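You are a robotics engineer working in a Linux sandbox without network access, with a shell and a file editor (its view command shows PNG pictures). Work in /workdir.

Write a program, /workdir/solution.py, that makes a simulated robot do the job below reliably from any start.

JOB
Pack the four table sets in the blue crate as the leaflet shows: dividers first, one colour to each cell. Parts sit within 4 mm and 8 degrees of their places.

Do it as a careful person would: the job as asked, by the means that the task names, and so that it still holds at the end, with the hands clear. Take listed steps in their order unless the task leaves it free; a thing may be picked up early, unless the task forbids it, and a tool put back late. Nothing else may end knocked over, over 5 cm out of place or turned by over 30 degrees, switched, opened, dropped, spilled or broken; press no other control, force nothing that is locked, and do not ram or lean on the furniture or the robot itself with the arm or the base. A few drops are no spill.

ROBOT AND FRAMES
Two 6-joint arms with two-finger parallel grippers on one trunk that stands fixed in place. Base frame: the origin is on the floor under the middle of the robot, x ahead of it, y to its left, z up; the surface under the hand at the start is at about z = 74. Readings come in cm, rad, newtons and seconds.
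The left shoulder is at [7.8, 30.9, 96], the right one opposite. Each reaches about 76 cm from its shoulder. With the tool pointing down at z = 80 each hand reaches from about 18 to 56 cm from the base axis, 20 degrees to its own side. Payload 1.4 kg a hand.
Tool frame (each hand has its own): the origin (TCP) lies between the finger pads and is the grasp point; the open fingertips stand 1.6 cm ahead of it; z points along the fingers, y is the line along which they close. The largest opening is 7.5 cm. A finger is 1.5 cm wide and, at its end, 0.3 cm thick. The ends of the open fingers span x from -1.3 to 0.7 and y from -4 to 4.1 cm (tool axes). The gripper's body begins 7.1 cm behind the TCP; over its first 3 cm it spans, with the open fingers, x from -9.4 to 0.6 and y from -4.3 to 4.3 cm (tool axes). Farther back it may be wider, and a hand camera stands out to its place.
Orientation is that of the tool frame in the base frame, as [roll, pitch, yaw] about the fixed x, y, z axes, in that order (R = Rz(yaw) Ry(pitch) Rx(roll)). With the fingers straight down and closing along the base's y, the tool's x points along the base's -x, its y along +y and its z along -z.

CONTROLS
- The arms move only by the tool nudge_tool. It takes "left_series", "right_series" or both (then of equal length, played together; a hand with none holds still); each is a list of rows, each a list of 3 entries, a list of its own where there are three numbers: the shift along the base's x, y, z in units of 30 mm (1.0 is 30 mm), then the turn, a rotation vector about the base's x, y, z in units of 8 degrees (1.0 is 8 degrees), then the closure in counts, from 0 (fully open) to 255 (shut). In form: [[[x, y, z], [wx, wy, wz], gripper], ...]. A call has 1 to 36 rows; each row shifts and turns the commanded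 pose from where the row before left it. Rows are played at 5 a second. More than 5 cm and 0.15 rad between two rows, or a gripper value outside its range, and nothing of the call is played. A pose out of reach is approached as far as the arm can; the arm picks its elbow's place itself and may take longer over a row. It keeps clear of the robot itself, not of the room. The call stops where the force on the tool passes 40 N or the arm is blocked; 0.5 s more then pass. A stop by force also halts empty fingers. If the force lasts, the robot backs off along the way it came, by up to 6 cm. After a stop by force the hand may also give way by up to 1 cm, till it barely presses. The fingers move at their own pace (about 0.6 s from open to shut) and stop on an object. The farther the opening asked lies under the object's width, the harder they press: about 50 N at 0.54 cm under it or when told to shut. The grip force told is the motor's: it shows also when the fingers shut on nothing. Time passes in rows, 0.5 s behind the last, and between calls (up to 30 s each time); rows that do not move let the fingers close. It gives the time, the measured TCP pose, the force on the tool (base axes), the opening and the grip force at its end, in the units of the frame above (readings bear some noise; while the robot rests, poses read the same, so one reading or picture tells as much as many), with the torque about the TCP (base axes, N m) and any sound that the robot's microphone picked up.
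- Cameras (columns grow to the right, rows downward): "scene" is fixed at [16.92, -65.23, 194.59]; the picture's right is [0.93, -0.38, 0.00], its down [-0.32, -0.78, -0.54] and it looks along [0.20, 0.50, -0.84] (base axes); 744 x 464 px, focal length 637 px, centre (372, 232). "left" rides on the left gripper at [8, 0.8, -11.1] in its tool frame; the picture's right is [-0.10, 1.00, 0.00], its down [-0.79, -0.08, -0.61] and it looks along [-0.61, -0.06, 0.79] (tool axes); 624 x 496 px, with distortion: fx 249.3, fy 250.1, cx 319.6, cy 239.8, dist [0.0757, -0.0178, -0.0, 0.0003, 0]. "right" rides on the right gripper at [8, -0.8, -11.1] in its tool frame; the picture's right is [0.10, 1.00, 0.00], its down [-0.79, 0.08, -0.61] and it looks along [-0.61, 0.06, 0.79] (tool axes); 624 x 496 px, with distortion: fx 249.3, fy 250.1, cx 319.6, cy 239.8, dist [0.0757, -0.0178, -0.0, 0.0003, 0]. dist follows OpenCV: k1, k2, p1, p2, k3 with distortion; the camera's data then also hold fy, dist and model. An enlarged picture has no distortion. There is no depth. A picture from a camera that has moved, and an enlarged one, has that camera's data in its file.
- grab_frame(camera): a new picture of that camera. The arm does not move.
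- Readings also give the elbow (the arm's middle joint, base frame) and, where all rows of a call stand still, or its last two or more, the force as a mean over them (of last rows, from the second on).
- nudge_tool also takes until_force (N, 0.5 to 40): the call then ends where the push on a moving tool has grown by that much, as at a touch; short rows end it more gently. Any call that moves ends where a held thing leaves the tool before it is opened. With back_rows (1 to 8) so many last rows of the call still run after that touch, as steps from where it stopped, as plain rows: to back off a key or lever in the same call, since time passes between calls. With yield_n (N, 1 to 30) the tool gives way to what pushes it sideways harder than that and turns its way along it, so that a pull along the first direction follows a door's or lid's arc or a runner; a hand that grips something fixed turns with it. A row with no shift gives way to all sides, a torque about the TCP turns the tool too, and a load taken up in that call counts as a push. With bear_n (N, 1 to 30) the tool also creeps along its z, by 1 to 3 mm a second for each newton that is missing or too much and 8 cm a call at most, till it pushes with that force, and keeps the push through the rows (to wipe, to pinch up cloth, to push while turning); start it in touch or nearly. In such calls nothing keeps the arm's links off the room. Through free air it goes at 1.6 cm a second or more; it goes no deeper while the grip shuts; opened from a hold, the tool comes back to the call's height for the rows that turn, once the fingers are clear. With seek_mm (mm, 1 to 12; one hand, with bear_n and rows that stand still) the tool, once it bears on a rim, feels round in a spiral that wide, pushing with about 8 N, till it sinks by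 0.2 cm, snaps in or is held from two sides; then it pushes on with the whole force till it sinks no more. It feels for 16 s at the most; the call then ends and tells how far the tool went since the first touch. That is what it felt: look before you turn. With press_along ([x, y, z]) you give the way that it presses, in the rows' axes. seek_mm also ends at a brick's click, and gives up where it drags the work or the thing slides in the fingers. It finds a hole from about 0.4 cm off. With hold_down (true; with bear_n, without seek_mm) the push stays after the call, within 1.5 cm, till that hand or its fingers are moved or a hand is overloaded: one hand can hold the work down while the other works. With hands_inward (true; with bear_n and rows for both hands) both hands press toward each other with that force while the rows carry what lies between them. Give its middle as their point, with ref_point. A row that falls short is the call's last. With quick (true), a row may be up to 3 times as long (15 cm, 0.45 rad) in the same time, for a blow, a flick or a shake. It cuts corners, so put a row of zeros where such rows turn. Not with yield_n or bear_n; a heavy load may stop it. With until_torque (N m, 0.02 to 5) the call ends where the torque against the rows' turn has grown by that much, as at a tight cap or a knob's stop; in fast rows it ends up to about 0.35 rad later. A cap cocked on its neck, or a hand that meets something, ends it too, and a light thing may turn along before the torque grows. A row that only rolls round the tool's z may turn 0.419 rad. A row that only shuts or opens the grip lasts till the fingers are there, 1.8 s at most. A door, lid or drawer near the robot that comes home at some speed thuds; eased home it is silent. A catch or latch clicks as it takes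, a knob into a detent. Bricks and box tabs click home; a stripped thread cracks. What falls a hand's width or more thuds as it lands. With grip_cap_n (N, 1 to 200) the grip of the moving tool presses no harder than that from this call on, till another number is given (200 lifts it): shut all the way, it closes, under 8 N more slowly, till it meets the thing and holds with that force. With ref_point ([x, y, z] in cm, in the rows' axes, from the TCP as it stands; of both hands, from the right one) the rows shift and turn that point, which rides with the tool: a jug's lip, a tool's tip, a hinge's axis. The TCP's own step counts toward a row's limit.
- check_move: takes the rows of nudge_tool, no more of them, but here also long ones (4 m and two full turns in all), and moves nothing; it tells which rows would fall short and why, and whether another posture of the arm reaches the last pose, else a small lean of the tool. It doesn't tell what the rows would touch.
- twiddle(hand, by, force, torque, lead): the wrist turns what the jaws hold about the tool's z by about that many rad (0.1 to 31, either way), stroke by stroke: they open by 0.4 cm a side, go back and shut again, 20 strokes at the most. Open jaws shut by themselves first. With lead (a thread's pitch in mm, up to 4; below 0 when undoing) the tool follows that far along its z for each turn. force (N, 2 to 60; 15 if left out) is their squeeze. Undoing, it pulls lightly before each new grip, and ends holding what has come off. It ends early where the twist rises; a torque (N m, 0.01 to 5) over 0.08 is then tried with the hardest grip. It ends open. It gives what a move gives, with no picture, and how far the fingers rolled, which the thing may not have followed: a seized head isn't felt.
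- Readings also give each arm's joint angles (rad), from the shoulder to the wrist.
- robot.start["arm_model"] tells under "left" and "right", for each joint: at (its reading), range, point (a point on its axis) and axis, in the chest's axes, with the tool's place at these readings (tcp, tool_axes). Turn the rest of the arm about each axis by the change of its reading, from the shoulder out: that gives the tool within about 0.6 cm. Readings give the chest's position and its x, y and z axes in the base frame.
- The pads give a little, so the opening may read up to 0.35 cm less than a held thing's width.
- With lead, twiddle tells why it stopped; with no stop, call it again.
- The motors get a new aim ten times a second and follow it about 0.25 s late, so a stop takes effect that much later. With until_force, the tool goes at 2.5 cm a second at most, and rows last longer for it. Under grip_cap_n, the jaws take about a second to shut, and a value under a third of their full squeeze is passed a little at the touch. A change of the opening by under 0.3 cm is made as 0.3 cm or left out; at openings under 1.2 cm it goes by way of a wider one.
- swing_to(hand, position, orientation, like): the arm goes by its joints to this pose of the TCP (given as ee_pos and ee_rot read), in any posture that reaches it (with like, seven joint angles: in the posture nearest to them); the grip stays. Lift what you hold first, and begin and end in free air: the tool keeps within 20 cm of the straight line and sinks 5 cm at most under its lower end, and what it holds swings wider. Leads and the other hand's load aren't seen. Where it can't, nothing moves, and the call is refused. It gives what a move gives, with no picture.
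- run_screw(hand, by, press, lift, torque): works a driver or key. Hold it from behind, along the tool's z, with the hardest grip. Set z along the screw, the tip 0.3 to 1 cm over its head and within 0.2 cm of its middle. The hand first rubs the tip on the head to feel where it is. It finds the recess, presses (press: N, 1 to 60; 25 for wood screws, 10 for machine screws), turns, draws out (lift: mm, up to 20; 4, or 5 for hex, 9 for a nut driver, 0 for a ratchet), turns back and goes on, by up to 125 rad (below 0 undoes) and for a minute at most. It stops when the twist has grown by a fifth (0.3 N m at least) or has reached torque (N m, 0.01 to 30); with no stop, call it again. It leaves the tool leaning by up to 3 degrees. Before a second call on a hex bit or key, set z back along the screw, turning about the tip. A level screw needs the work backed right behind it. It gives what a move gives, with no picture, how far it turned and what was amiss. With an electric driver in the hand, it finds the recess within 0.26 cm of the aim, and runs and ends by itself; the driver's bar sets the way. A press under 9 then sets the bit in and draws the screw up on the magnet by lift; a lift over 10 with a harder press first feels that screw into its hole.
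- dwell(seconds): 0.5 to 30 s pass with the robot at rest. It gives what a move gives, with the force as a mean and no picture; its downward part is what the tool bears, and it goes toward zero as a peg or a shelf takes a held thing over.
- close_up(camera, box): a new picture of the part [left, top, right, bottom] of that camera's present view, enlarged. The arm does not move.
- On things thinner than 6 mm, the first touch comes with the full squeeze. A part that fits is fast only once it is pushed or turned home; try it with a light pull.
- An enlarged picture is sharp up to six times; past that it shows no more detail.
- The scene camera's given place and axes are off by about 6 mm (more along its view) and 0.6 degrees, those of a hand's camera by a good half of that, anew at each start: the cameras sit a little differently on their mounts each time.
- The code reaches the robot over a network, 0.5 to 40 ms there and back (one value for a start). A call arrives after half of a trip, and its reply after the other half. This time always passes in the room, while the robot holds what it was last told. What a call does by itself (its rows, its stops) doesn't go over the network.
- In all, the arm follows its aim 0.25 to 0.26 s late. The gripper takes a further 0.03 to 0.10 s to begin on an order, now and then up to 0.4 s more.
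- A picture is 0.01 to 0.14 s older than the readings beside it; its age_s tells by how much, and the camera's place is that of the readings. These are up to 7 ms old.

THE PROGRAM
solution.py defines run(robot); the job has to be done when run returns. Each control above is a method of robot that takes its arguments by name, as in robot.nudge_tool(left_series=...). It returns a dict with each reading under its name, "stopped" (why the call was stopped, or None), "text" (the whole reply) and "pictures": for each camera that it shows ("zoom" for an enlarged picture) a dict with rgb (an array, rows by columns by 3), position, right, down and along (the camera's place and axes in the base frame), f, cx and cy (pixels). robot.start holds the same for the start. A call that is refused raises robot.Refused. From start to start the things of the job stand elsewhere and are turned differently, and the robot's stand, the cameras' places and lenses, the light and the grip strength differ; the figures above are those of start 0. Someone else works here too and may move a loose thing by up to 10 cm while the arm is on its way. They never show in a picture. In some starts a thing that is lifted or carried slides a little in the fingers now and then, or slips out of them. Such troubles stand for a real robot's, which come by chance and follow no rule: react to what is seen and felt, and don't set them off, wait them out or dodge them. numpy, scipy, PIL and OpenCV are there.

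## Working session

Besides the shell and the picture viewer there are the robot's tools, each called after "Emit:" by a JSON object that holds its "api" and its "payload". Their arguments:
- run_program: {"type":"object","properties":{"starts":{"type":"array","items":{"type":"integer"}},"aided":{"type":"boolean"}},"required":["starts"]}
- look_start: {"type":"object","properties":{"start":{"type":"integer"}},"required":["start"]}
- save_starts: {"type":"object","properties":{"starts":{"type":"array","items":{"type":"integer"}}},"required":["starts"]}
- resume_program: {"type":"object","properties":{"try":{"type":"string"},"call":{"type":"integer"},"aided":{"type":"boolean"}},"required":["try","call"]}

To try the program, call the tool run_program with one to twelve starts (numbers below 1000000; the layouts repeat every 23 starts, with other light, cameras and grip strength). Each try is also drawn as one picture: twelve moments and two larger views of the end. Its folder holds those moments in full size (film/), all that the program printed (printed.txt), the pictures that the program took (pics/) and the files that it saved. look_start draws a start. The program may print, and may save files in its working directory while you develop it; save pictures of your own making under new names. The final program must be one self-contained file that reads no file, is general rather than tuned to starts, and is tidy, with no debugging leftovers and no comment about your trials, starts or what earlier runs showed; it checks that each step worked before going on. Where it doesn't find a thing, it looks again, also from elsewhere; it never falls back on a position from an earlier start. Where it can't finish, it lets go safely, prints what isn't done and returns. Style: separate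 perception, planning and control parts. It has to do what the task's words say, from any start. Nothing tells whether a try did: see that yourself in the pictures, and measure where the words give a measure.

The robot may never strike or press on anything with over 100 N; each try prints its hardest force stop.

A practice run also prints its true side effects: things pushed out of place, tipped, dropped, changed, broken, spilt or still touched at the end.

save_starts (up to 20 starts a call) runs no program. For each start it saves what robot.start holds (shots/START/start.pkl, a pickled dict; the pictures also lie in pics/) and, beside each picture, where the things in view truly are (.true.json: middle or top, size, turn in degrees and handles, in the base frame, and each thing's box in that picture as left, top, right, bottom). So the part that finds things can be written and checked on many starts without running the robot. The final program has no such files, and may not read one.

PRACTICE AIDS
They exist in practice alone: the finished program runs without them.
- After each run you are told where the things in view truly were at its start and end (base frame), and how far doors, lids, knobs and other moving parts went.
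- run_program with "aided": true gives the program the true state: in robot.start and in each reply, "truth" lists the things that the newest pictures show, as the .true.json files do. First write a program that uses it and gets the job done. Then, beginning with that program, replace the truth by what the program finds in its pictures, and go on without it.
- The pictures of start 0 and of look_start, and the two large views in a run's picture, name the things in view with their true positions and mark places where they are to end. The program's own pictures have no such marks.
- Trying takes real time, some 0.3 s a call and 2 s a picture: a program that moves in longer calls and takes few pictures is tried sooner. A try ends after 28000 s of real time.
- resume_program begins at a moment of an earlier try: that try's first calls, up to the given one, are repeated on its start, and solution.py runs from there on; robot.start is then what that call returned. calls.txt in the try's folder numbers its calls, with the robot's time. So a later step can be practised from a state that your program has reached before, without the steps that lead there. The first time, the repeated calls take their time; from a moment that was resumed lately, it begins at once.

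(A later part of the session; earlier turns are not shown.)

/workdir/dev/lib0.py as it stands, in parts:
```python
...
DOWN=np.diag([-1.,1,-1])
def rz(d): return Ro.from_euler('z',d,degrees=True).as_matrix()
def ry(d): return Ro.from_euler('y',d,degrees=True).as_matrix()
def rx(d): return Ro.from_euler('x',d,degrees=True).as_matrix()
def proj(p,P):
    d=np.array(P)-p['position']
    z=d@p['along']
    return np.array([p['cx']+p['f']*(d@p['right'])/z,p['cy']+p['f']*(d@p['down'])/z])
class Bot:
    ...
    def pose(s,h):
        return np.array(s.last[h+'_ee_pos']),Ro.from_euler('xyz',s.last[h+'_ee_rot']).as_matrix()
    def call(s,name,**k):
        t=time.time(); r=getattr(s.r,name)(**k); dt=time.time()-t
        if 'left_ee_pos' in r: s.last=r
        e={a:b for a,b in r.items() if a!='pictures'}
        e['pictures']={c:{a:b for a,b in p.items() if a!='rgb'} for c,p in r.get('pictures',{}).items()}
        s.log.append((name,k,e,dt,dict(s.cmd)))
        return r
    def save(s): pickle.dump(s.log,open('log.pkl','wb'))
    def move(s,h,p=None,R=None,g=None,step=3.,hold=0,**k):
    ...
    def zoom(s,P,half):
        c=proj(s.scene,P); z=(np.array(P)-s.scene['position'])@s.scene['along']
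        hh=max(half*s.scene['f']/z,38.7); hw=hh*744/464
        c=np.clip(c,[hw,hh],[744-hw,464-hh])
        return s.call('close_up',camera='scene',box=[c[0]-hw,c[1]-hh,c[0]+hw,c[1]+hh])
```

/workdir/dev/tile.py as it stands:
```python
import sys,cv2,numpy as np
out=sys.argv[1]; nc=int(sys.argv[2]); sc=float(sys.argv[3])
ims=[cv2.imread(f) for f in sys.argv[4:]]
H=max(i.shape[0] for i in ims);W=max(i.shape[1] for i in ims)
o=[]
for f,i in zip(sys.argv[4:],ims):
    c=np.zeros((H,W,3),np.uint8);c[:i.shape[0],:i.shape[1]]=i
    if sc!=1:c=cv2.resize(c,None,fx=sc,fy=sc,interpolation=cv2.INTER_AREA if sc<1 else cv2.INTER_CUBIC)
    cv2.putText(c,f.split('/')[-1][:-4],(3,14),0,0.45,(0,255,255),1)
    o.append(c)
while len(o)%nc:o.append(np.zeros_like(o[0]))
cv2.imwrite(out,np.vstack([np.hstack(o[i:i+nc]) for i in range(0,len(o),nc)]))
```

```bash
cd /workdir; D=$(ls -d runs/*|tail -1); ls $D $D/pics; cat $D/printed.txt
```

```text
runs/006_start11:
calls.txt
film
film.png
log.pkl
pics
printed.txt
solution.py

runs/006_start11/pics:
000_left.json
000_left.png
000_right.json
000_right.png
000_scene.json
000_scene.png
039_left.json
039_left.png
040_zoom.json
040_zoom.png
041_zoom.json
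041_zoom.png
1 left cmd [45. 27. 96.] err [0.47 0.2  0.05] [-0.623 -1.598 -1.188] F [-7.9, -0.1, -3.5] gap 7.49 0.1 None t 2.8 rt 3.52 []
time: 2.8
left_ee_pos: [45.47, 27.2, 96.05]
left_ee_rot: [-3.131, 0.028, 3.121]
left_force: [-7.9, -0.1, -3.5]
left_moment: [-0.02, -0.03, -0.09]
left_finger_gap: 7.49
left_finger_force: 0.1
left_joint angles: [0.063, 0.663, 0.0, 1.012, 1.436, 1.562, 0.04]
left_elbow: [24.2, 28.88, 116.8]
right_ee_pos: [28.86, -42.5, 95.7]
right_ee_rot: [-3.14, -0.019, 3.135]
right_force: [0.6, -0.4, -0.6]
right_moment: [0.02, -0.01, -0.01]
right_finger_gap: 7.49
right_finger_force: 0.0
right_joint angles: [-0.426, 0.126, 0.0, 1.787, 1.246, 1.58, -0.419]
right_elbow: [10.81, -32.19, 122.21]
left joints allow a turn about the tool's z of: [2.094, -1.92]
chest position: [-0.0, 0.02, 95.99]
chest axes: [[1.0, 0.0, -0.0001], [0.0, 1.0, 0.0], [0.0001, 0.0, 1.0]]
2 left cmd [45. 27. 96.] err [0.56 0.04 0.14] [-0.616 -1.773 -0.616] F [-10.8, 0.3, -3.6] gap 7.49 0.0 None t 3.5 rt 0.86 []
3 left cmd [45. 27. 96.] err [0.57 0.04 0.15] [-0.617 -1.888 -0.617] F [-10.2, 1.4, -4.5] gap 7.49 0.1 None t 5.2 rt 1.61 []
4 left cmd [45.1 27.  96. ] err [0.48 0.04 0.15] [-0.617 -1.888 -0.617] F [-10.6, 1.3, -4.1] gap 7.49 0.0 None t 6.0 rt 1.59 []
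5 left cmd [45.2 27.  96. ] err [ 0.63 -0.03  0.27] [-0.62  -2.403 -0.62 ] F [-12.0, 0.8, -4.4] gap 7.49 0.1 None t 6.7 rt 0.69 []
6 left cmd [45.3 27.  96. ] err [0.76 0.   0.22] [-0.618 -2.69  -0.506] F [-12.9, 1.5, -4.8] gap 7.49 0.0 None t 7.5 rt 0.65 []
7 left cmd [45.4 27.  96. ] err [ 0.88 -0.04  0.22] [-0.619 -2.919 -0.508] F [-12.8, 1.2, -5.4] gap 7.49 0.0 None t 8.2 rt 0.69 []
8 left cmd [45.5 27.  96. ] err [ 0.99 -0.08  0.25] [-0.736 -3.32  -0.513] F [-11.9, 0.4, -5.5] gap 7.49 0.1 None t 8.9 rt 0.63 []
9 left cmd [45.6 27.  96. ] err [ 1.15 -0.09  0.26] [-0.679 -3.607 -0.513] F [-13.0, 1.1, -5.5] gap 7.49 0.0 None t 9.7 rt 0.75 []
10 left cmd [45.5 27.  96. ] err [ 1.31 -0.08  0.23] [-0.679 -3.607 -0.513] F [-6.2, 0.5, -3.3] gap 7.49 0.0 None t 10.4 rt 0.64 []
11 left cmd [45.4 27.  96. ] err [ 1.42 -0.09  0.25] [-0.679 -3.607 -0.513] F [0.7, 0.2, 1.0] gap 7.49 0.1 None t 11.2 rt 1.34 []
12 left cmd [45.3 27.  96. ] err [ 1.48 -0.08  0.21] [-0.736 -3.492 -0.514] F [4.2, 0.0, 1.0] gap 7.49 0.1 None t 11.9 rt 0.73 []
13 left cmd [45.2 27.  96. ] err [ 1.42 -0.1   0.07] [-0.62  -3.034 -0.508] F [4.5, 0.2, 2.2] gap 7.49 0.1 None t 12.6 rt 0.87 []
14 left cmd [45.1 27.  96. ] err [ 1.09 -0.07 -0.38] [-0.614 -1.774 -0.502] F [6.9, -0.2, 1.4] gap 7.49 0.2 None t 13.4 rt 0.81 []
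15 left cmd [45. 27. 96.] err [ 0.96 -0.07 -0.62] [-0.497 -1.201 -0.497] F [8.1, 0.5, 0.9] gap 7.49 0.0 None t 14.1 rt 0.67 []
16 left cmd [44.9 27.  96. ] err [ 0.79 -0.06 -0.89] [-0.494 -0.399 -0.494] F [10.2, -0.1, 2.0] gap 7.49 0.0 None t 14.8 rt 0.87 []
17 left cmd [44.8 27.  96. ] err [ 0.73 -0.02 -0.93] [-0.493 -0.112 -0.493] F [10.7, -0.9, 2.0] gap 7.49 0.0 None t 15.6 rt 0.76 []
18 left cmd [44.8 27.1 96. ] err [ 0.72 -0.11 -0.91] [-0.493 -0.112 -0.493] F [9.9, -0.3, 0.9] gap 7.49 0.1 None t 16.3 rt 1.45 []
19 left cmd [44.8 27.2 96. ] err [ 0.75 -0.15 -0.9 ] [-0.493 -0.113 -0.436] F [7.3, -0.6, 1.2] gap 7.49 0.1 None t 17.1 rt 0.80 []
20 left cmd [44.8 27.3 96. ] err [ 0.75 -0.22 -0.9 ] [-0.493 -0.113 -0.436] F [8.0, -0.8, 1.1] gap 7.49 0.1 None t 17.8 rt 0.62 []
21 left cmd [44.8 27.4 96. ] err [ 0.73 -0.23 -0.87] [-0.493 -0.113 -0.321] F [10.3, -0.5, 1.6] gap 7.49 0.0 None t 18.6 rt 0.80 []
22 left cmd [44.8 27.5 96. ] err [ 0.71 -0.3  -0.88] [-0.493 -0.113 -0.321] F [11.9, -1.1, 1.9] gap 7.49 0.0 None t 19.3 rt 0.73 []
23 left cmd [44.8 27.6 96. ] err [ 0.7  -0.38 -0.89] [-0.493 -0.114 -0.206] F [9.1, -0.9, 1.7] gap 7.49 0.0 None t 20.0 rt 0.70 []
24 left cmd [44.8 27.7 96. ] err [ 0.7  -0.47 -0.88] [-0.378 -0.114 -0.206] F [10.4, -0.8, 2.5] gap 7.49 0.1 None t 20.8 rt 0.61 []
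25 left cmd [44.8 27.8 96. ] err [ 0.68 -0.36 -0.91] [-0.378 -0.     0.023] F [9.5, -0.4, 1.5] gap 7.49 0.1 None t 21.5 rt 1.39 []
26 left cmd [44.8 27.8 96.1] err [ 0.67 -0.35 -1.  ] [-0.378 -0.     0.023] F [8.0, -1.0, -0.2] gap 7.49 0.1 None t 22.2 rt 0.59 []
27 left cmd [44.8 27.8 96.2] err [ 0.65 -0.35 -1.1 ] [-0.378 -0.     0.023] F [1.4, -0.5, -3.1] gap 7.49 0.1 None t 23.0 rt 0.65 []
28 left cmd [44.8 27.8 96.3] err [ 0.65 -0.34 -1.19] [-0.378 -0.     0.023] F [-0.1, -2.0, -2.6] gap 7.49 0.1 None t 23.7 rt 0.62 []
29 left cmd [44.8 27.8 96.4] err [ 0.66 -0.34 -1.27] [-0.378 -0.115  0.023] F [-2.7, -0.7, -4.8] gap 7.49 0.0 None t 24.5 rt 0.60 []
30 left cmd [44.8 27.8 96.5] err [ 0.68 -0.33 -1.31] [-0.378 -0.172  0.033] F [-3.1, -0.5, -4.6] gap 7.49 0.0 None t 25.2 rt 0.61 []
31 left cmd [44.8 27.8 96.6] err [ 0.97 -0.37 -1.13] [-0.493 -0.974 -0.038] F [-3.5, 0.0, -4.5] gap 7.49 0.1 None t 25.9 rt 0.63 []
32 left cmd [44.8 27.8 96.7] err [ 0.98 -0.38 -1.21] [-0.493 -0.974 -0.038] F [-2.1, 0.0, -4.6] gap 7.49 0.1 None t 26.7 rt 1.42 []
33 left cmd [44.8 27.8 96.8] err [ 0.98 -0.37 -1.28] [-0.491 -1.146  0.086] F [-1.1, -0.1, -4.5] gap 7.49 0.0 None t 27.4 rt 0.89 []
taken dict_keys(['stopped', 'text', 'taken', 'truth', 'pictures']) 1.6086835861206055
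1.06 times; it has an f, cx and cy of its own {'zoom': {'position': array([ 37.52,  28.41, 106.45]), 'right': array([ 0.097,  0.995, -0.006]), 'down': array([ 0.775, -0.071,  0.628]), 'along': array([ 0.625, -0.066, -0.778]), 'f': 263.7, 'cx': 319.2, 'cy': 240.6, 'age_s': 0.041}} 1.2354357242584229
2.01 times; it has an f, cx and cy of its own {'zoom': {'position': array([ 37.52,  28.41, 106.45]), 'right': array([ 0.097,  0.995, -0.006]), 'down': array([ 0.775, -0.071,  0.628]), 'along': array([ 0.625, -0.066, -0.778]), 'f': 500.3, 'cx': 311.3, 'cy': 348.7, 'age_s': 0.037}} 1.3168995380401611
{'stopped': None, 'text': 'left hand would fall short: row 1 (row 1: joint 4 at its end (1 is at the shoulder); short by 28.8 cm and 0.0 rad; no clear posture reaches the last pose from here)', 'left hand would fall short': 'row 1 (row 1: joint 4 at its end (1 is at the shoulder); short by 28.8 cm and 0.0 rad; no clear posture reaches the last pose from here)', 'truth': [{'name': 'blue crate', 'centre': [49.5, 27.0, 76.3], 'size': [26.2, 26.2, 4.6], 'yaw': -90.0, 'tilt': 0, 'foot_top_z': [74.0, 78.6]}, {'name': 'yellow divider', 'centre': [61.2, -4.4, 76.5], 'size': [25.4, 0.3, 4.2], 'yaw': -90.0, 'tilt': 0, 'foot_top_z': [74.4, 78.6]}, {'name': 'red divider', 'centre': [64.5, -4.4, 76.5], 'size': [25.4, 0.3, 4.2], 'yaw': -90.0, 'tilt': 0, 'foot_top_z': [74.4, 78.6]}, {'name': 'white side dish', 'centre': [39.7, 64.2, 75.6], 'size': [10.4, 10.4, 2.4], 'yaw': -90.0, 'tilt': 0, 'foot_top_z': [74.4, 76.8]}, {'name': 'white soup bowl', 'centre': [39.2, 5.3, 76.7], 'size': [9.0, 9.0, 4.7], 'yaw': -90.0, 'tilt': 0, 'foot_top_z': [74.4, 79.1]}, {'name': 'white tasting cup', 'centre': [62.5, 68.5, 77.2], 'size': [5.8, 5.8, 5.6], 'yaw': -90.0, 'tilt': 0, 'foot_top_z': [74.4, 80.0]}, {'name':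 'white soup spoon', 'centre': [37.6, -17.0, 80.7], 'size': [3.8, 1.1, 12.6], 'yaw': -90.0, 'tilt': 2, 'foot_top_z': [74.4, 87.0]}, {'name': 'green side dish', 'centre': [39.7, 50.7, 75.6], 'size': [10.4, 10.4, 2.4], 'yaw': -90.0, 'tilt': 0, 'foot_top_z': [74.4, 76.8]}, {'name': 'green soup bowl', 'centre': [39.1, -6.5, 76.7], 'size': [9.0, 9.0, 4.7], 'yaw': -90.0, 'tilt': 0, 'foot_top_z': [74.4, 79.1]}, {'name': 'green tasting cup', 'centre': [62.5, 60.7, 77.2], 'size': [5.8, 5.8, 5.6], 'yaw': -90.0, 'tilt': 0, 'foot_top_z': [74.4, 80.0]}, {'name': 'green soup spoon', 'centre': [43.2, -17.0, 80.7], 'size': [3.8, 1.1, 12.6], 'yaw': -90.0, 'tilt': 2, 'foot_top_z': [74.4, 87.0]}, {'name': 'white side dish', 'centre': [52.2, 64.2, 75.6], 'size': [10.4, 10.4, 2.4], 'yaw': -90.0, 'tilt': 0, 'foot_top_z': [74.4, 76.8]}, {'name': 'white soup bowl', 'centre': [51.3, -6.6, 76.7], 'size': [9.0, 9.0, 4.7], 'yaw': -90.0, 'tilt': 0, 'foot_top_z': [74.4, 79.1]}, {'name': 'white tasting cup', 'centre': [62.5, 45.1, 77.2], 'size': [5.8, 5.8, 5.6], 'yaw': -90.0, 'tilt': 0, 'foot_top_z': [74.4, 80.0]}, {'name': 'white soup spoon', 'centre': [48.8, -17.1, 80.7], 'size': [3.8, 1.1, 12.6], 'yaw': -90.0, 'tilt': 2, 'foot_top_z': [74.4, 87.0]}, {'name': 'green side dish', 'centre': [52.2, 50.7, 75.6], 'size': [10.4, 10.4, 2.4], 'yaw': -90.0, 'tilt': 0, 'foot_top_z': [74.4, 76.8]}], 'pictures': {}}
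time: 28.6
left_ee_pos: [45.8, 27.44, 95.53]
left_ee_rot: [-3.133, 0.02, -3.14]
left_force: [-0.9, -0.1, -3.7]
left_mean force: [-0.58, -0.52, -3.71]
left_moment: [-0.08, -0.35, 0.02]
left_finger_gap: 7.49
left_finger_force: 0.1
left_joint angles: [0.054, 0.689, 0.0, 0.991, 1.442, 1.564, 0.056]
left_elbow: [24.8, 28.99, 116.4]
right_ee_pos: [28.86, -42.5, 95.7]
right_ee_rot: [-3.14, -0.019, 3.135]
right_force: [-0.6, -0.7, 0.0]
right_mean force: [-0.09, -0.25, 0.1]
right_moment: [0.02, 0.02, 0.02]
right_finger_gap: 7.49
right_finger_force: 0.1
right_joint angles: [-0.426, 0.126, 0.0, 1.787, 1.246, 1.58, -0.419]
right_elbow: [10.81, -32.19, 122.21]
chest position: [-0.0, 0.02, 95.99]
chest axes: [[1.0, 0.0, 0.0], [0.0, 1.0, 0.0], [0.0, 0.0, 1.0]]
```

```bash
cd /workdir; cat >> dev/lib0.py <<'E'
SIDE={'left':1,'right':-1}
L1=26.4;L2=np.hypot(24.5,6);A2=np.arctan2(6,24.5);L3=7.4;WT=np.array([4.4,0,16.63])
RT0=np.array([[0,0,1.],[0,1,0],[-1,0,0]])
def R_(a,t): return Ro.from_rotvec(np.eye(3)[a]*t).as_matrix()
def fk(h,q):
    s=SIDE[h]
    R=R_(2,-s*q[0]); p=np.array([6,30*s,96.])+R@[2,0,0]
    R=R@R_(1,q[1]); p=p+R@[0,0,L1]
    R=R@R_(1,q[2]-np.pi/2); p=p+R@[24.5,0,6]
    R=R@R_(1,q[3]); p=p+R@[L3,0,0]
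    R=R@R_(2,s*(q[4]-np.pi/2))@R_(0,-s*q[5])@RT0
    return p+R@WT,R
def ik(h,p,R):
    s=SIDE[h]
    W=p-R@WT-[6,30*s,96.]
    az=np.arctan2(W[1],W[0]); Q=R_(2,-az)@R; z=Q[:,2]
    b=np.arcsin(z[1]); pit=np.arctan2(-z[2],z[0])
    r=np.hypot(W[0],W[1])-2-L3*np.cos(pit); zz=W[2]+L3*np.sin(pit)
    d=np.hypot(r,zz)
    c=(d*d-L1*L1-L2*L2)/(2*L1*L2)
    if abs(c)>1: return None
    e=np.arccos(c)
    q1=np.arctan2(r,zz)-np.arctan2(L2*np.sin(e),L1+L2*np.cos(e))
    q2=e+A2
    q3=pit-q1-q2+np.pi/2
    M=(R_(1,pit)@R_(2,b)).T@Q@RT0.T
    return np.array([-s*az,q1,q2,q3,np.pi/2+s*b,-s*np.arctan2(M[2,1],M[1,1])])
LO=np.array([-2.583,-1.536,0.035,-1.536,0.035,-2.059]);HI=np.array([3.019,2.059,3.054,1.536,3.107,2.059])
def q6(r,h): return np.delete(np.array(r[h+'_joint angles']),2)
E
cat > dev/an.py <<'E'
import sys; sys.path.insert(0,'dev')
from lib0 import *
L=pickle.load(open(sys.argv[1]+'/log.pkl','rb'))
h='left'
for n,k,r,dt,cmd in L:
    if n!='nudge_tool':continue
    q=ik(h,np.array(r[h+'_ee_pos']),Ro.from_euler('xyz',r[h+'_ee_rot']).as_matrix()); qc=ik(h,*cmd[h])
    print((qc*1000).round().astype(int),((q6(r,h)-qc)*1000).round().astype(int),((q-q6(r,h))*1000).round().astype(int),r[h+'_moment'])
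E
python3 dev/an.py runs/006_start11
```

```text
[  69  676  999 1467 1571   69] [ -6 -13  13 -31  -9 -29] [-1  2 -2  2 -1  2] [-0.02, -0.03, -0.09]
[  69  676  999 1467 1571   69] [ -4  -9   5 -27  -9 -15] [ 0  0 -1  0  0  0] [-0.08, -0.21, -0.07]
[  69  676  999 1467 1571   69] [ -4  -9   5 -27  -9 -15] [ 0 -2  1 -2  0  0] [-0.06, -0.2, -0.08]
[  69  681  990 1471 1571   69] [ -4 -14  14 -31  -9 -15] [ 0 -2  0 -2  0  0] [-0.09, -0.22, -0.07]
[  69  687  980 1474 1571   69] [ -3 -19  11 -36  -9 -13] [ 0  1  2 -1  1  0] [-0.05, -0.24, -0.04]
[  69  692  971 1478 1571   69] [ -3 -17  12 -42  -9 -13] [-1 -1  2 -1  1  1] [-0.08, -0.29, -0.08]
[  68  698  962 1482 1571   68] [ -2 -17  12 -46  -9 -12] [ 0  0 -1  0  1  1] [-0.08, -0.32, -0.09]
[  68  704  952 1486 1571   68] [ -2 -18  11 -51  -9 -10] [ 0 -2  3 -2  0 -1] [-0.1, -0.32, -0.06]
[  68  709  942 1490 1571   68] [ -2 -18  11 -57  -9 -10] [ 0  1 -1  1  1  0] [-0.05, -0.37, -0.06]
[  68  704  952 1486 1571   68] [ -2  -9  -4 -51  -9 -10] [ 0  0  0  0  1 -1] [-0.09, -0.35, -0.08]
[  68  698  962 1482 1571   68] [ -2  -3 -16 -46  -9 -10] [ 0  1 -1  0  1 -1] [-0.09, -0.32, -0.04]
[  69  692  971 1478 1571   69] [ -3   4 -23 -42  -9 -11] [ 0  0 -1  0  0 -1] [-0.08, -0.3, -0.08]
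[  69  687  980 1474 1571   69] [ -3   9 -27 -36  -9 -11] [1 1 0 0 1 0] [-0.07, -0.29, -0.08]
[  69  681  990 1471 1571   69] [ -3  17 -18 -31  -9 -11] [0 0 0 0 0 0] [-0.05, -0.24, -0.05]
[  69  676  999 1467 1571   69] [ -3  22 -16 -27  -9 -11] [ 1 -1  2 -2  1  1] [-0.07, -0.19, -0.06]
[  69  670 1008 1464 1571   69] [ -3  28 -13 -22  -9 -11] [ 1  0  1 -2  1  0] [-0.05, -0.18, -0.04]
[  69  665 1016 1460 1571   69] [ -3  31 -16 -18  -9 -11] [ 0 -1  3 -1  0  0] [-0.06, -0.13, -0.05]
[  67  665 1017 1460 1571   67] [ -1  30 -15 -18  -9  -9] [ 0  0  1 -1  0 -1] [-0.04, -0.14, -0.07]
[  65  664 1018 1460 1571   65] [  0  31 -16 -18  -9  -7] [ 0  1 -2  1  0 -1] [-0.03, -0.17, -0.03]
[  62  664 1018 1459 1571   62] [  3  31 -16 -17  -9  -4] [-1  1 -2  1  0 -2] [-0.1, -0.18, -0.03]
[  60  664 1019 1459 1571   60] [  3  31 -17 -17  -9  -2] [-1  0 -1  1  0 -2] [-0.06, -0.14, -0.03]
[  58  663 1019 1459 1571   58] [  3  32 -17 -17  -7   0] [ 0 -1  2  0 -2 -3] [-0.06, -0.09, -0.04]
[  55  663 1020 1459 1571   55] [  6  32 -16 -17  -7   1] [-1 -2  1 -1 -2  1] [-0.09, -0.15, 0.03]
[  53  663 1020 1459 1571   53] [  8  32 -16 -17  -7   3] [ 0 -2  1  0  0  1] [-0.03, -0.1, 0.01]
[  51  662 1021 1458 1571   51] [  5  31 -16 -16  -7   5] [0 1 0 0 0 0] [-0.04, -0.12, 0.06]
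[  51  663 1016 1463 1571   51] [  5  30 -11 -21  -7   5] [0 0 1 0 0 0] [-0.08, -0.16, 0.01]
[  51  664 1010 1467 1571   51] [  5  27  -3 -25  -7   5] [0 1 0 0 0 0] [-0.03, -0.21, 0.04]
[  51  665 1005 1472 1571   51] [  5  26   4 -30  -7   5] [-1  1 -2  0  0  0] [-0.07, -0.27, 0.07]
[  51  665 1000 1476 1571   51] [  5  26   7 -34  -7   5] [-1 -1  2 -2  0  0] [-0.08, -0.27, 0.04]
[  51  666  994 1481 1571   51] [  5  25  13 -39  -7   5] [-1 -1 -1  0  0  0] [-0.07, -0.28, 0.07]
[  51  667  989 1485 1571   51] [  5  22   4 -45  -7   5] [-1  1  0  1 -1 -1] [-0.07, -0.36, 0.06]
[  51  668  984 1490 1571   51] [  5  21   9 -48  -7   5] [ 0  2 -2  0 -1 -1] [-0.1, -0.33, 0.05]
[  51  669  978 1495 1571   51] [  3  20  13 -53  -7   5] [ 1 -2  5 -4 -1  1] [-0.04, -0.35, 0.05]
```

```bash
cd /workdir; cat >> dev/lib0.py <<'E'
CAMP={'left':np.array([8,.8,-11.1]),'right':np.array([8,-.8,-11.1])}
def handcam(b,h):
    p0=b.r.start['pictures'][h]; R0=Ro.from_euler('xyz',b.r.start[h+'_ee_rot']).as_matrix()
    p,R=b.pose(h); D=R@R0.T
    return dict(position=p+R@CAMP[h],right=D@p0['right'],down=D@p0['down'],along=D@p0['along'],f=p0['f'],cx=p0['cx'],cy=p0['cy'])
def hzoom(b,h,P,k):
    c=proj(handcam(b,h),P); hw,hh=312/k,248/k
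    c=np.clip(c,[hw,hh],[624-hw,496-hh])
    return b.call('close_up',camera=h,box=[c[0]-hw,c[1]-hh,c[0]+hw,c[1]+hh])
E
cat dev/lib0.py > solution.py; cat >> solution.py <<'E'
def run(robot):
    import io,contextlib
    with contextlib.redirect_stdout(open('out.txt','w')): go(robot)
def go(robot):
    b=Bot(robot)
    S=b.scene
    # gripper seen along its y, x and z
    P=np.array([48,22,96.])
    v=P-S['position']; v/=np.linalg.norm(v)
    z=np.array([.6,-.6,-.5]); z-=v*(z@v); z/=np.linalg.norm(z)
    R=np.c_[np.cross(v,z),v,z]; print(ik('left',P,R))
    b.move('left',P,R); p,Q=b.pose('left'); b.zoom(p-Q[:,2]*8,14); b.zoom(p-Q[:,2]*3,5)
    R=np.c_[v,np.cross(z,v),z]; print(ik('left',P,R))
    b.move('left',P,R); p,Q=b.pose('left'); b.zoom(p-Q[:,2]*8,14); b.zoom(p-Q[:,2]*3,5)
    b.move('left',g=255,hold=3); b.zoom(p-Q[:,2]*3,5)
    b.call('grab_frame',camera='left'); hzoom(b,'left',p,3)
    b.move('left',[50,27,92],DOWN,g=0)
    b.move('left',[48,38,86],DOWN); hzoom(b,'left',[49.5,39.5,77],3.5); hzoom(b,'left',[38.5,38,77],2.5); hzoom(b,'left',[43.1,33.4,74.5],2.5);hzoom(b,'left',[49.5,14.5,77],3)
    b.move('left',[53,27,86],DOWN);b.move('left',[53,27,84],ry(-25)@DOWN); hzoom(b,'left',[62,27,77],4)
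    b.move('left',[45,30,92],ry(-25)@DOWN)
    b.move('left',[36,50,92],rz(30)@ry(-40)@DOWN)
    b.move('left',[38,52,84],rz(35)@ry(-35)@DOWN);b.call('grab_frame',camera='left'); hzoom(b,'left',[52.2,64.2,76],3);hzoom(b,'left',[62.5,68.5,77],5)
    b.move('left',[38,52,96],rz(35)@DOWN)
    b.move('right',[40,-30,98],DOWN)
    b.move('right',[45,-30,84],rz(80)@ry(-20)@DOWN);b.call('grab_frame',camera='right'); hzoom(b,'right',[48.8,-17.1,81],2.5)
    b.move('right',[45,-30,98],DOWN)
    b.move('right',[58,-12,95],rz(70)@rx(-25)@DOWN if ik('right',np.array([58,-12,95]),rz(70)@rx(-25)@DOWN) is not None else rz(70)@rx(25)@DOWN);b.call('grab_frame',camera='right'); hzoom(b,'right',[62,-12,76],4);hzoom(b,'right',[62,-4.4,77],4)
    b.save()
E
```

```text
(no output)
```

Emit:
{"api": "run_program", "payload": {"starts": [11], "aided": true}}

```text
start 11: the program ran to its end; ended at 32 s after 35 calls; force stops 0; side effects: none; picture: runs/007_start11/film.png
truly, at the start (base frame, cm): blue crate middle [49.5, 27.0, 76.3], turned -90.0 degrees; yellow divider middle [61.2, -4.4, 76.5], turned -90.0 degrees; red divider middle [64.5, -4.4, 76.5], turned -90.0 degrees; white side dish middle [39.7, 64.2, 75.6], turned -90.0 degrees; white soup bowl middle [39.2, 5.3, 76.7], turned -90.0 degrees; white tasting cup middle [62.5, 68.5, 77.2], turned -90.0 degrees; white soup spoon middle [37.6, -17.0, 80.7], turned -90.0 degrees; green side dish middle [39.7, 50.7, 75.6], turned -90.0 degrees; green soup bowl middle [39.1, -6.5, 76.7], turned -90.0 degrees; green tasting cup middle [62.5, 60.7, 77.2], turned -90.0 degrees; green soup spoon middle [43.2, -17.0, 80.7], turned -90.0 degrees; white side dish middle [52.2, 64.2, 75.6], turned -90.0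 degrees; white soup bowl middle [51.3, -6.6, 76.7], turned -90.0 degrees; white tasting cup middle [62.5, 45.1, 77.2], turned -90.0 degrees; white soup spoon middle [48.8, -17.1, 80.7], turned -90.0 degrees; green side dish middle [52.2, 50.7, 75.6], turned -90.0 degrees
truly, at the end (base frame, cm): blue crate middle [49.5, 27.0, 76.3], turned -90.0 degrees; yellow divider middle [61.2, -4.4, 76.5], turned -90.0 degrees; red divider middle [64.5, -4.4, 76.5], turned -90.0 degrees; white side dish middle [39.7, 64.2, 75.6], turned -90.0 degrees; white soup bowl middle [39.2, 5.3, 76.7], turned -90.0 degrees; white tasting cup middle [62.5, 68.5, 77.2], turned -90.0 degrees; white soup spoon middle [37.6, -17.0, 80.7], turned -90.0 degrees; green side dish middle [39.7, 50.7, 75.6], turned -90.0 degrees; green soup bowl middle [39.1, -6.5, 76.7], turned -90.0 degrees; green tasting cup middle [62.5, 60.7, 77.2], turned -90.0 degrees; green soup spoon middle [43.2, -17.0, 80.7], turned -90.0 degrees; white side dish middle [52.2, 64.2, 75.6], turned -90.0 degrees; white soup bowl middle [51.3, -6.6, 76.7], turned -90.0 degrees; white tasting cup middle [62.5, 45.1, 77.2], turned -90.0 degrees; white soup spoon middle [48.8, -17.1, 80.7], turned -90.0 degrees; green side dish middle [52.2, 50.7, 75.6], turned -90.0 degrees
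```

```bash
cd /workdir; D=$(ls -d runs/*|tail -1); ls $D/pics/*png | xargs -n1 basename | tr '\n' ' '; cat $D/out.txt; F=($(ls $D/pics/*png | tail -n +4)); python3 dev/tile.py dev/a.png 2 1 ${F[@]:0:5} ${F[6]}; python3 dev/tile.py dev/b.png 3 1 ${F[@]:7:5} ${F[@]:13:2} ${F[16]} ${F[18]}
```

```text
000_left.png 000_right.png 000_scene.png 002_zoom.png 003_zoom.png 006_zoom.png 007_zoom.png 009_zoom.png 010_left.png 011_zoom.png 015_zoom.png 016_zoom.png 017_zoom.png 018_zoom.png 021_zoom.png 026_left.png 027_zoom.png 028_zoom.png 033_right.png 034_zoom.png 038_right.png 039_zoom.png 040_zoom.png [-0.158  0.265  2.046 -0.036  0.59   0.276]
1 left cmd [48. 22. 96.] err [-0.49  0.75 -0.28] [2.177 1.329 0.339] F [0.7, 0.3, 2.6] gap 7.49 0.1 None t 3.2 rt 2.45 []
[-0.061  0.065  2.28  -0.151  0.665 -1.193]
4 left cmd [48. 22. 96.] err [-0.12  0.11 -0.65] [-1.883  3.796  0.625] F [6.9, 1.6, 0.8] gap 7.49 0.1 None t 6.4 rt 2.58 []
7 left cmd [48. 22. 96.] err [ 0.05  0.09 -0.55] [-0.742  1.639 -0.064] F [5.4, 2.2, -1.1] gap 0.0 34.9 None t 8.2 rt 1.45 []
11 left cmd [50. 27. 92.] err [ 2.76 -0.56  0.19] [-1.174 -8.056 -2.45 ] F [-11.5, 0.4, -6.9] gap 7.49 0.1 None t 11.9 rt 3.31 []
12 left cmd [48. 38. 86.] err [-0.52 -0.21 -0.9 ] [-0.625  2.115  1.019] F [12.5, 0.4, 0.1] gap 7.49 0.1 None t 13.5 rt 2.01 []
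17 left cmd [53. 27. 86.] err [ 2.42 -0.23  0.4 ] [-0.85  -7.383 -1.171] F [-13.0, 0.3, -3.6] gap 7.49 0.1 None t 15.2 rt 1.65 []
18 left cmd [53. 27. 84.] err [-1.99  0.07 -1.6 ] [-0.05   6.494 -0.64 ] F [8.1, -0.6, -2.7] gap 7.49 0.1 None t 16.6 rt 1.19 []
20 left cmd [45. 30. 92.] err [ 1.14 -0.25  0.14] [ 0.197 -1.813  0.811] F [5.8, -0.9, 1.3] gap 7.49 0.1 None t 17.9 rt 1.18 []
21 left cmd [36. 50. 92.] err [-0.31 -0.2  -0.55] [-0.823  2.181  0.595] F [5.1, 3.4, 0.7] gap 7.49 0.1 None t 20.1 rt 2.32 []
22 left cmd [38. 52. 84.] err [-1.04 -0.95 -0.51] [-1.417  1.937 -1.327] F [-5.5, -2.7, 0.9] gap 7.49 0.0 None t 21.3 rt 1.08 []
26 left cmd [38. 52. 96.] err [1.44 1.14 0.02] [ 3.792 -4.549  0.124] F [-5.0, -5.0, -1.4] gap 7.49 0.0 None t 23.0 rt 1.62 []
27 right cmd [ 40. -30.  98.] err [ 0.1  -0.33 -0.01] [ 0.219 -1.316  1.125] F [-7.1, 0.2, -4.2] gap 7.49 0.1 None t 24.7 rt 2.05 []
28 right cmd [ 45. -30.  84.] err [-0.03  0.01  0.83] [-1.168  0.318 -2.243] F [1.2, 1.0, 2.7] gap 7.49 0.1 None t 27.6 rt 2.98 []
31 right cmd [ 45. -30.  98.] err [ 0.16 -0.02  0.08] [ 0.88  -2.16   2.341] F [-11.1, 0.2, -5.5] gap 7.49 0.0 None t 30.7 rt 2.61 []
32 right cmd [ 58. -12.  95.] err [-13.23 -18.01   3.01] [-20.833 -15.896 -68.575] F [-10.4, 0.1, -5.1] gap 7.49 0.0 None t 31.4 rt 1.56 []
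```

View /workdir/dev/a.png

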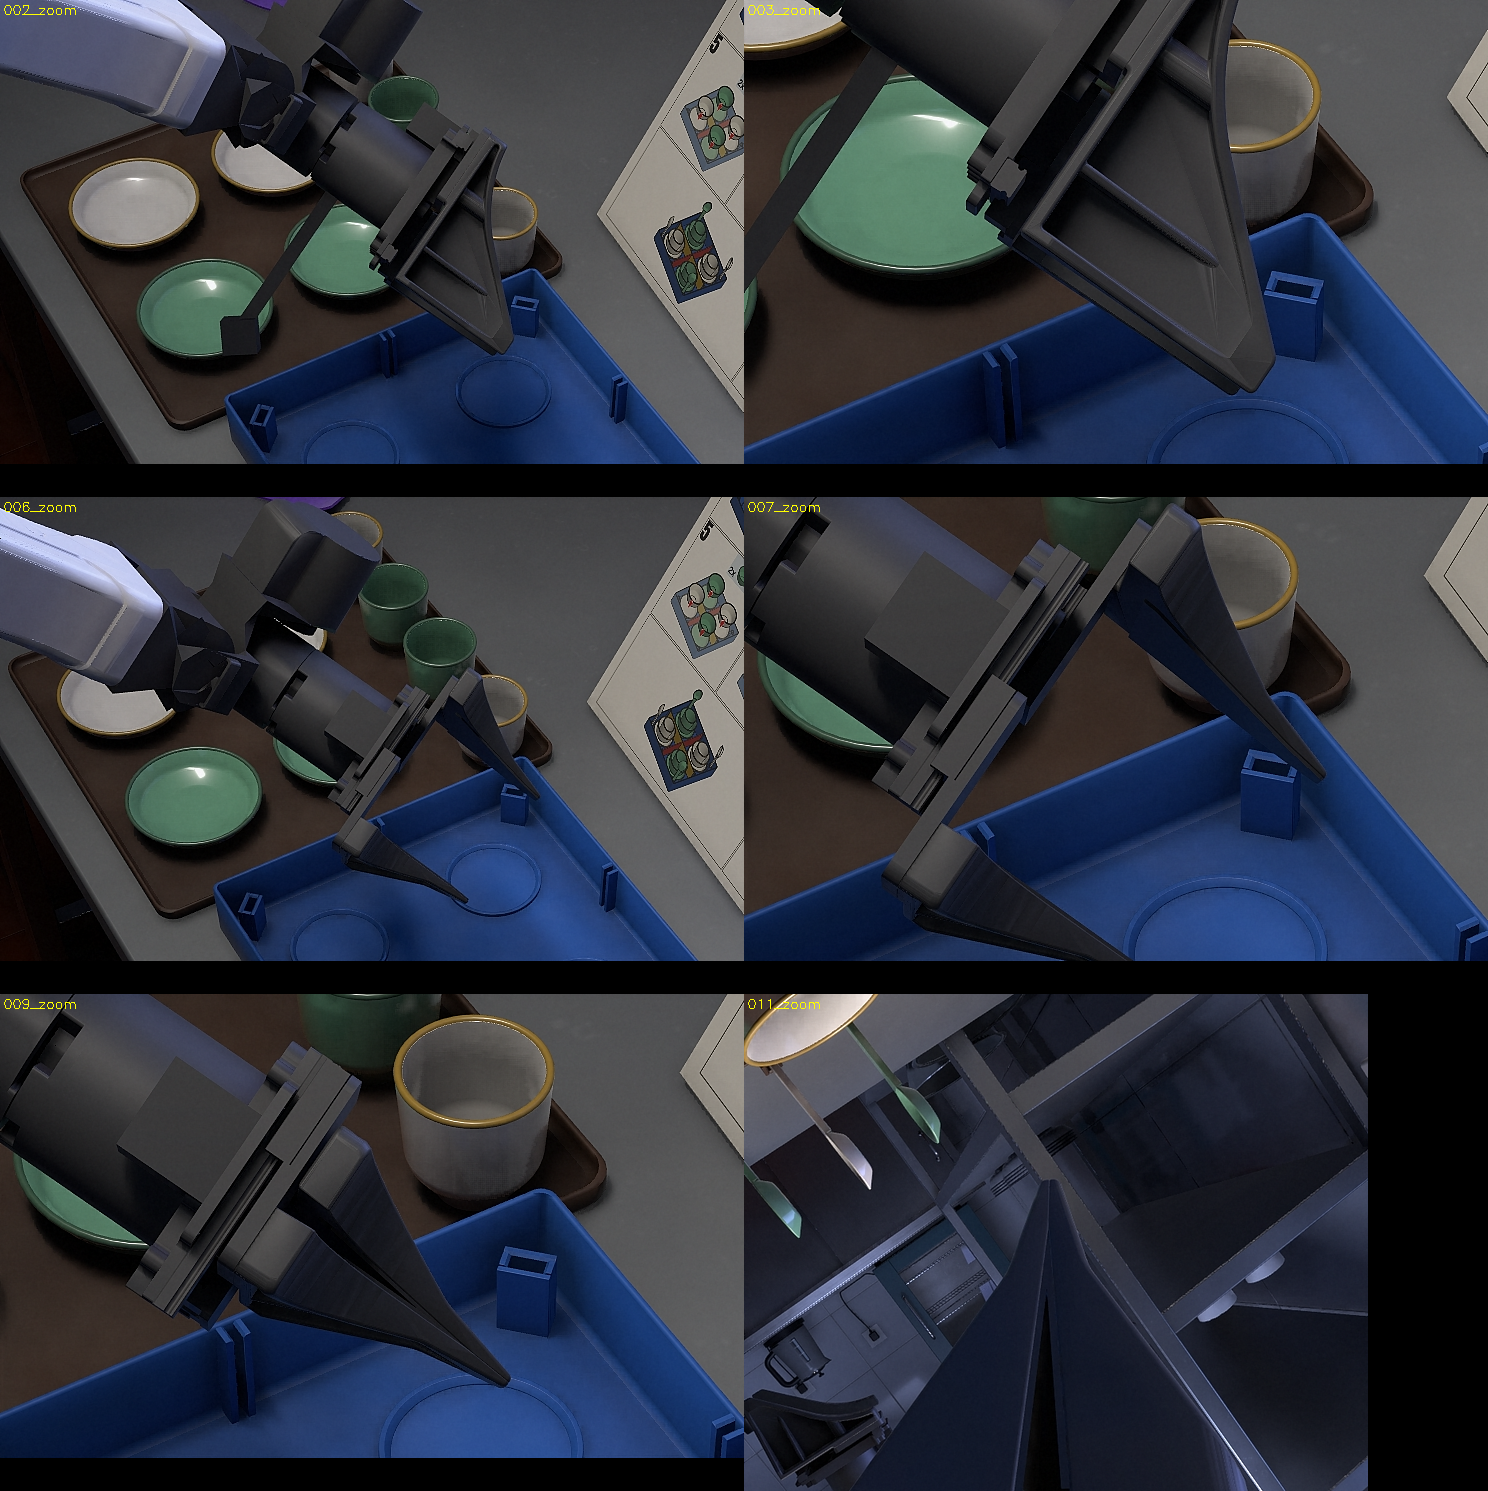

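View /workdir/dev/b.png

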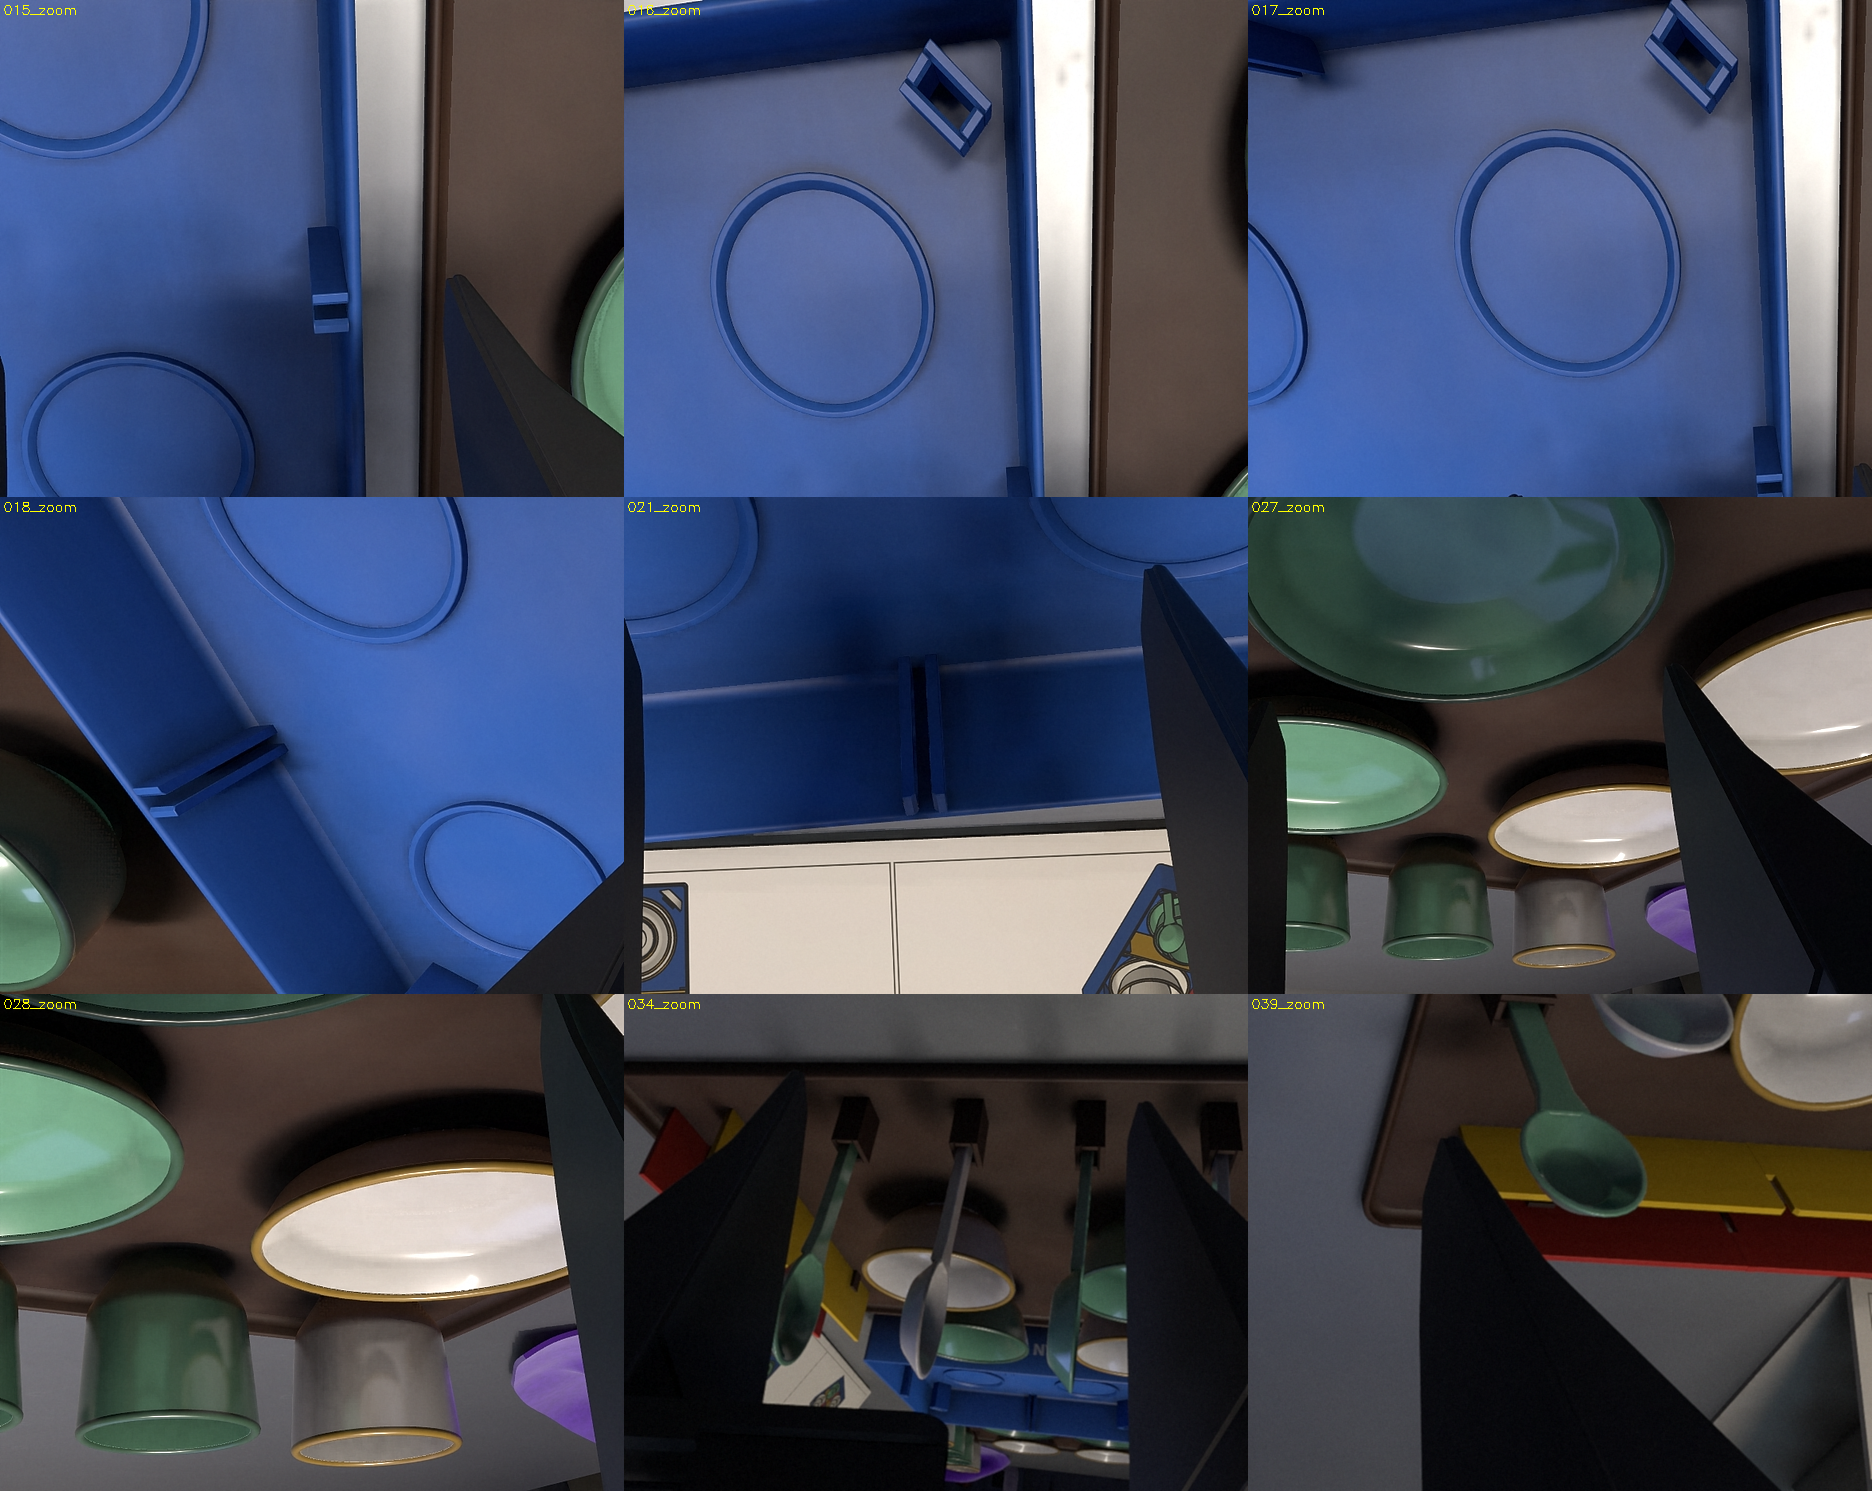

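```bash
cd /workdir; cat > dev/an.py <<'E'
import sys; sys.path.insert(0,'dev')
from lib0 import *
L=pickle.load(open(sys.argv[1]+'/log.pkl','rb'))
import re
for i,(n,k,r,dt,cmd) in enumerate(L):
    if n!='nudge_tool':continue
    h='left' if 'left_series' in k else 'right'
    qc=ik(h,*cmd[h])
    print(i+1,h,qc,None if qc is None else ((q6(r,h)-qc)*1000).round().astype(int),r[h+'_moment'],[l for l in r['text'].split('\n') if not re.match('left_|right_|chest|time|(left|right) joints allow',l)])
E
python3 dev/an.py runs/007_start11
```

```text
1 left [-0.158  0.265  2.046 -0.036  0.59   0.276] [-11 -12 -16  97  23 -61] [0.06, 0.08, 0.03] []
4 left [-0.061  0.065  2.28  -0.151  0.665 -1.193] [ -9  22 -22  36 -14  39] [-0.09, 0.15, 0.0] []
7 left [-0.061  0.065  2.28  -0.151  0.665 -1.193] [ -7  21 -11  15 -12   8] [-0.08, 0.11, -0.06] []
11 left [0.062 0.971 0.635 1.536 1.571 0.062] [   6  -44   61 -157  -14  -36] [-0.16, -0.8, -0.07] []
12 left [-0.171  0.863  1.073  1.206  1.571 -0.171] [ 0 27 -7 16 -5 16] [-0.05, 0.06, 0.05] []
17 left [0.058 1.212 0.41  1.52  1.571 0.058] [   1  -90  145 -185   -9  -18] [-0.03, -0.75, -0.06] []
18 left [0.068 0.634 1.569 0.503 1.6   0.062] [ -3  41 -26  97 -13 -10] [-0.02, 0.09, -0.03] []
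20 left [-0.     0.242  1.809  0.654  1.571 -0.   ] [  9  16 -18 -29  12  19] [0.02, -0.09, 0.12] []
21 left [-0.604 -0.057  2.238  0.264  1.519 -0.062] [  9  20 -16  36  20   8] [-0.06, 0.06, 0.1] []
22 left [-0.601  0.254  2.211  0.066  1.577  0.008] [  1 -13  23  32 -15 -18] [-0.08, 0.06, -0.09] []
26 left [-0.603  0.661  1.023  1.458  1.571  0.008] [   1  -33   38 -109   10    2] [0.04, -0.02, 0.05] []
27 right [0.    0.441 1.284 1.416 1.571 0.   ] [ -7 -19  25 -28  -4 -26] [-0.02, -0.06, 0.07] []
28 right [-0.039  0.53   1.699  0.863  1.225 -1.427] [  9 -15 -11  17  23  50] [-0.07, 0.09, -0.02] []
31 right [0.    0.691 0.893 1.558 1.571 0.   ] [ -2 -40  58 -55 -16 -44] [0.05, -0.04, 0.05] []
32 right None None [0.06, -0.06, 0.07] ['right hand out of reach, approached as far as the arm can: row 1 (row 1: joint 4 at its end (1 is at the shoulder); short by 2.3 cm and 0.122 rad)']
```

```bash
cd /workdir; cat >> dev/lib0.py <<'E'
def jrows(b,h,qs,g=None):
    p0,R0=b.cmd[h]; rows=[]
    if g is not None: b.g[h]=g
    for q in qs:
        p,R=fk(h,q)
        rows.append([((p-p0)/3).tolist(),(Ro.from_matrix(R@R0.T).as_rotvec()/np.radians(8)).tolist(),b.g[h]]); p0,R0=p,R
    b.cmd[h]=(p0,R0)
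    return rows
def jpath(b,h,q,hold=0):
    q0=ik(h,*b.cmd[h]); n=1
    while True:
        qs=[q0+(q-q0)*i/n for i in range(n+1)]; P=[fk(h,x) for x in qs]
        if all(np.linalg.norm(P[i+1][0]-P[i][0])<4 and Ro.from_matrix(P[i+1][1]@P[i][1].T).magnitude()<0.14 for i in range(n)): break
        n+=1
    return qs[1:]+[q]*hold
def jmove(b,h,q,hold=0,g=None,**k):
    rows=jrows(b,h,jpath(b,h,q,hold),g)
    for i in range(0,len(rows),36): r=b.call('nudge_tool',**{h+'_series':rows[i:i+36]},**k)
    return r
def sync(b,h,p,R):
    b.cmd[h]=(np.array(p,float),R)
    return b.call('swing_to',hand=h,position=list(map(float,p)),orientation=Ro.from_matrix(R).as_euler('xyz').tolist())
def ok(q,m=0.1): return q is not None and (q>LO+m).all() and (q<HI-m).all() and q[2]>0.5
E
cat dev/lib0.py > solution.py; cat >> solution.py <<'E'
def run(robot):
    import io,contextlib
    with contextlib.redirect_stdout(open('out.txt','w')): go(robot)
def go(robot):
    b=Bot(robot); rng=np.random.default_rng(1)
    C=np.array([t for t in robot.start['truth'] if 'crate' in t['name']][0]['centre'])
    for h,N in (('left',20),('right',10)):
        p,R=b.pose(h)
        r=sync(b,h,p,DOWN); print(r['text'])
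        home=ik(h,p,DOWN)
        for i in range(N):
            while True:
                p=np.r_[C[:2]+rng.uniform(-7,7,2),rng.uniform(88,98)]
                R=Ro.from_rotvec(np.r_[rng.uniform(-.55,.55,2),0]).as_matrix()@rz(rng.uniform(-150,150))@DOWN
                q=ik(h,p,R)
                if not ok(q,.15): continue
                cam=p+R@CAMP[h]; d=C-cam; d/=np.linalg.norm(d)
                if d@(R@[-.5,0,.86])>0.9 and (p-R@WT)[0]<C[0]+8: break
            jmove(b,h,q); b.call('dwell',seconds=.5); b.call('dwell',seconds=.5); b.call('dwell',seconds=1.)
            b.call('grab_frame',camera=h)
            if i<8:
                for j in range(3):
                    q=q+rng.normal(0,1,6)*[.01,.025,.025,.04,.02,.02]
                    jmove(b,h,q); b.call('dwell',seconds=.5); b.call('dwell',seconds=.5)
                b.call('grab_frame',camera=h)
        jmove(b,h,home)
    b.save()
E
```

```text
(no output)
```

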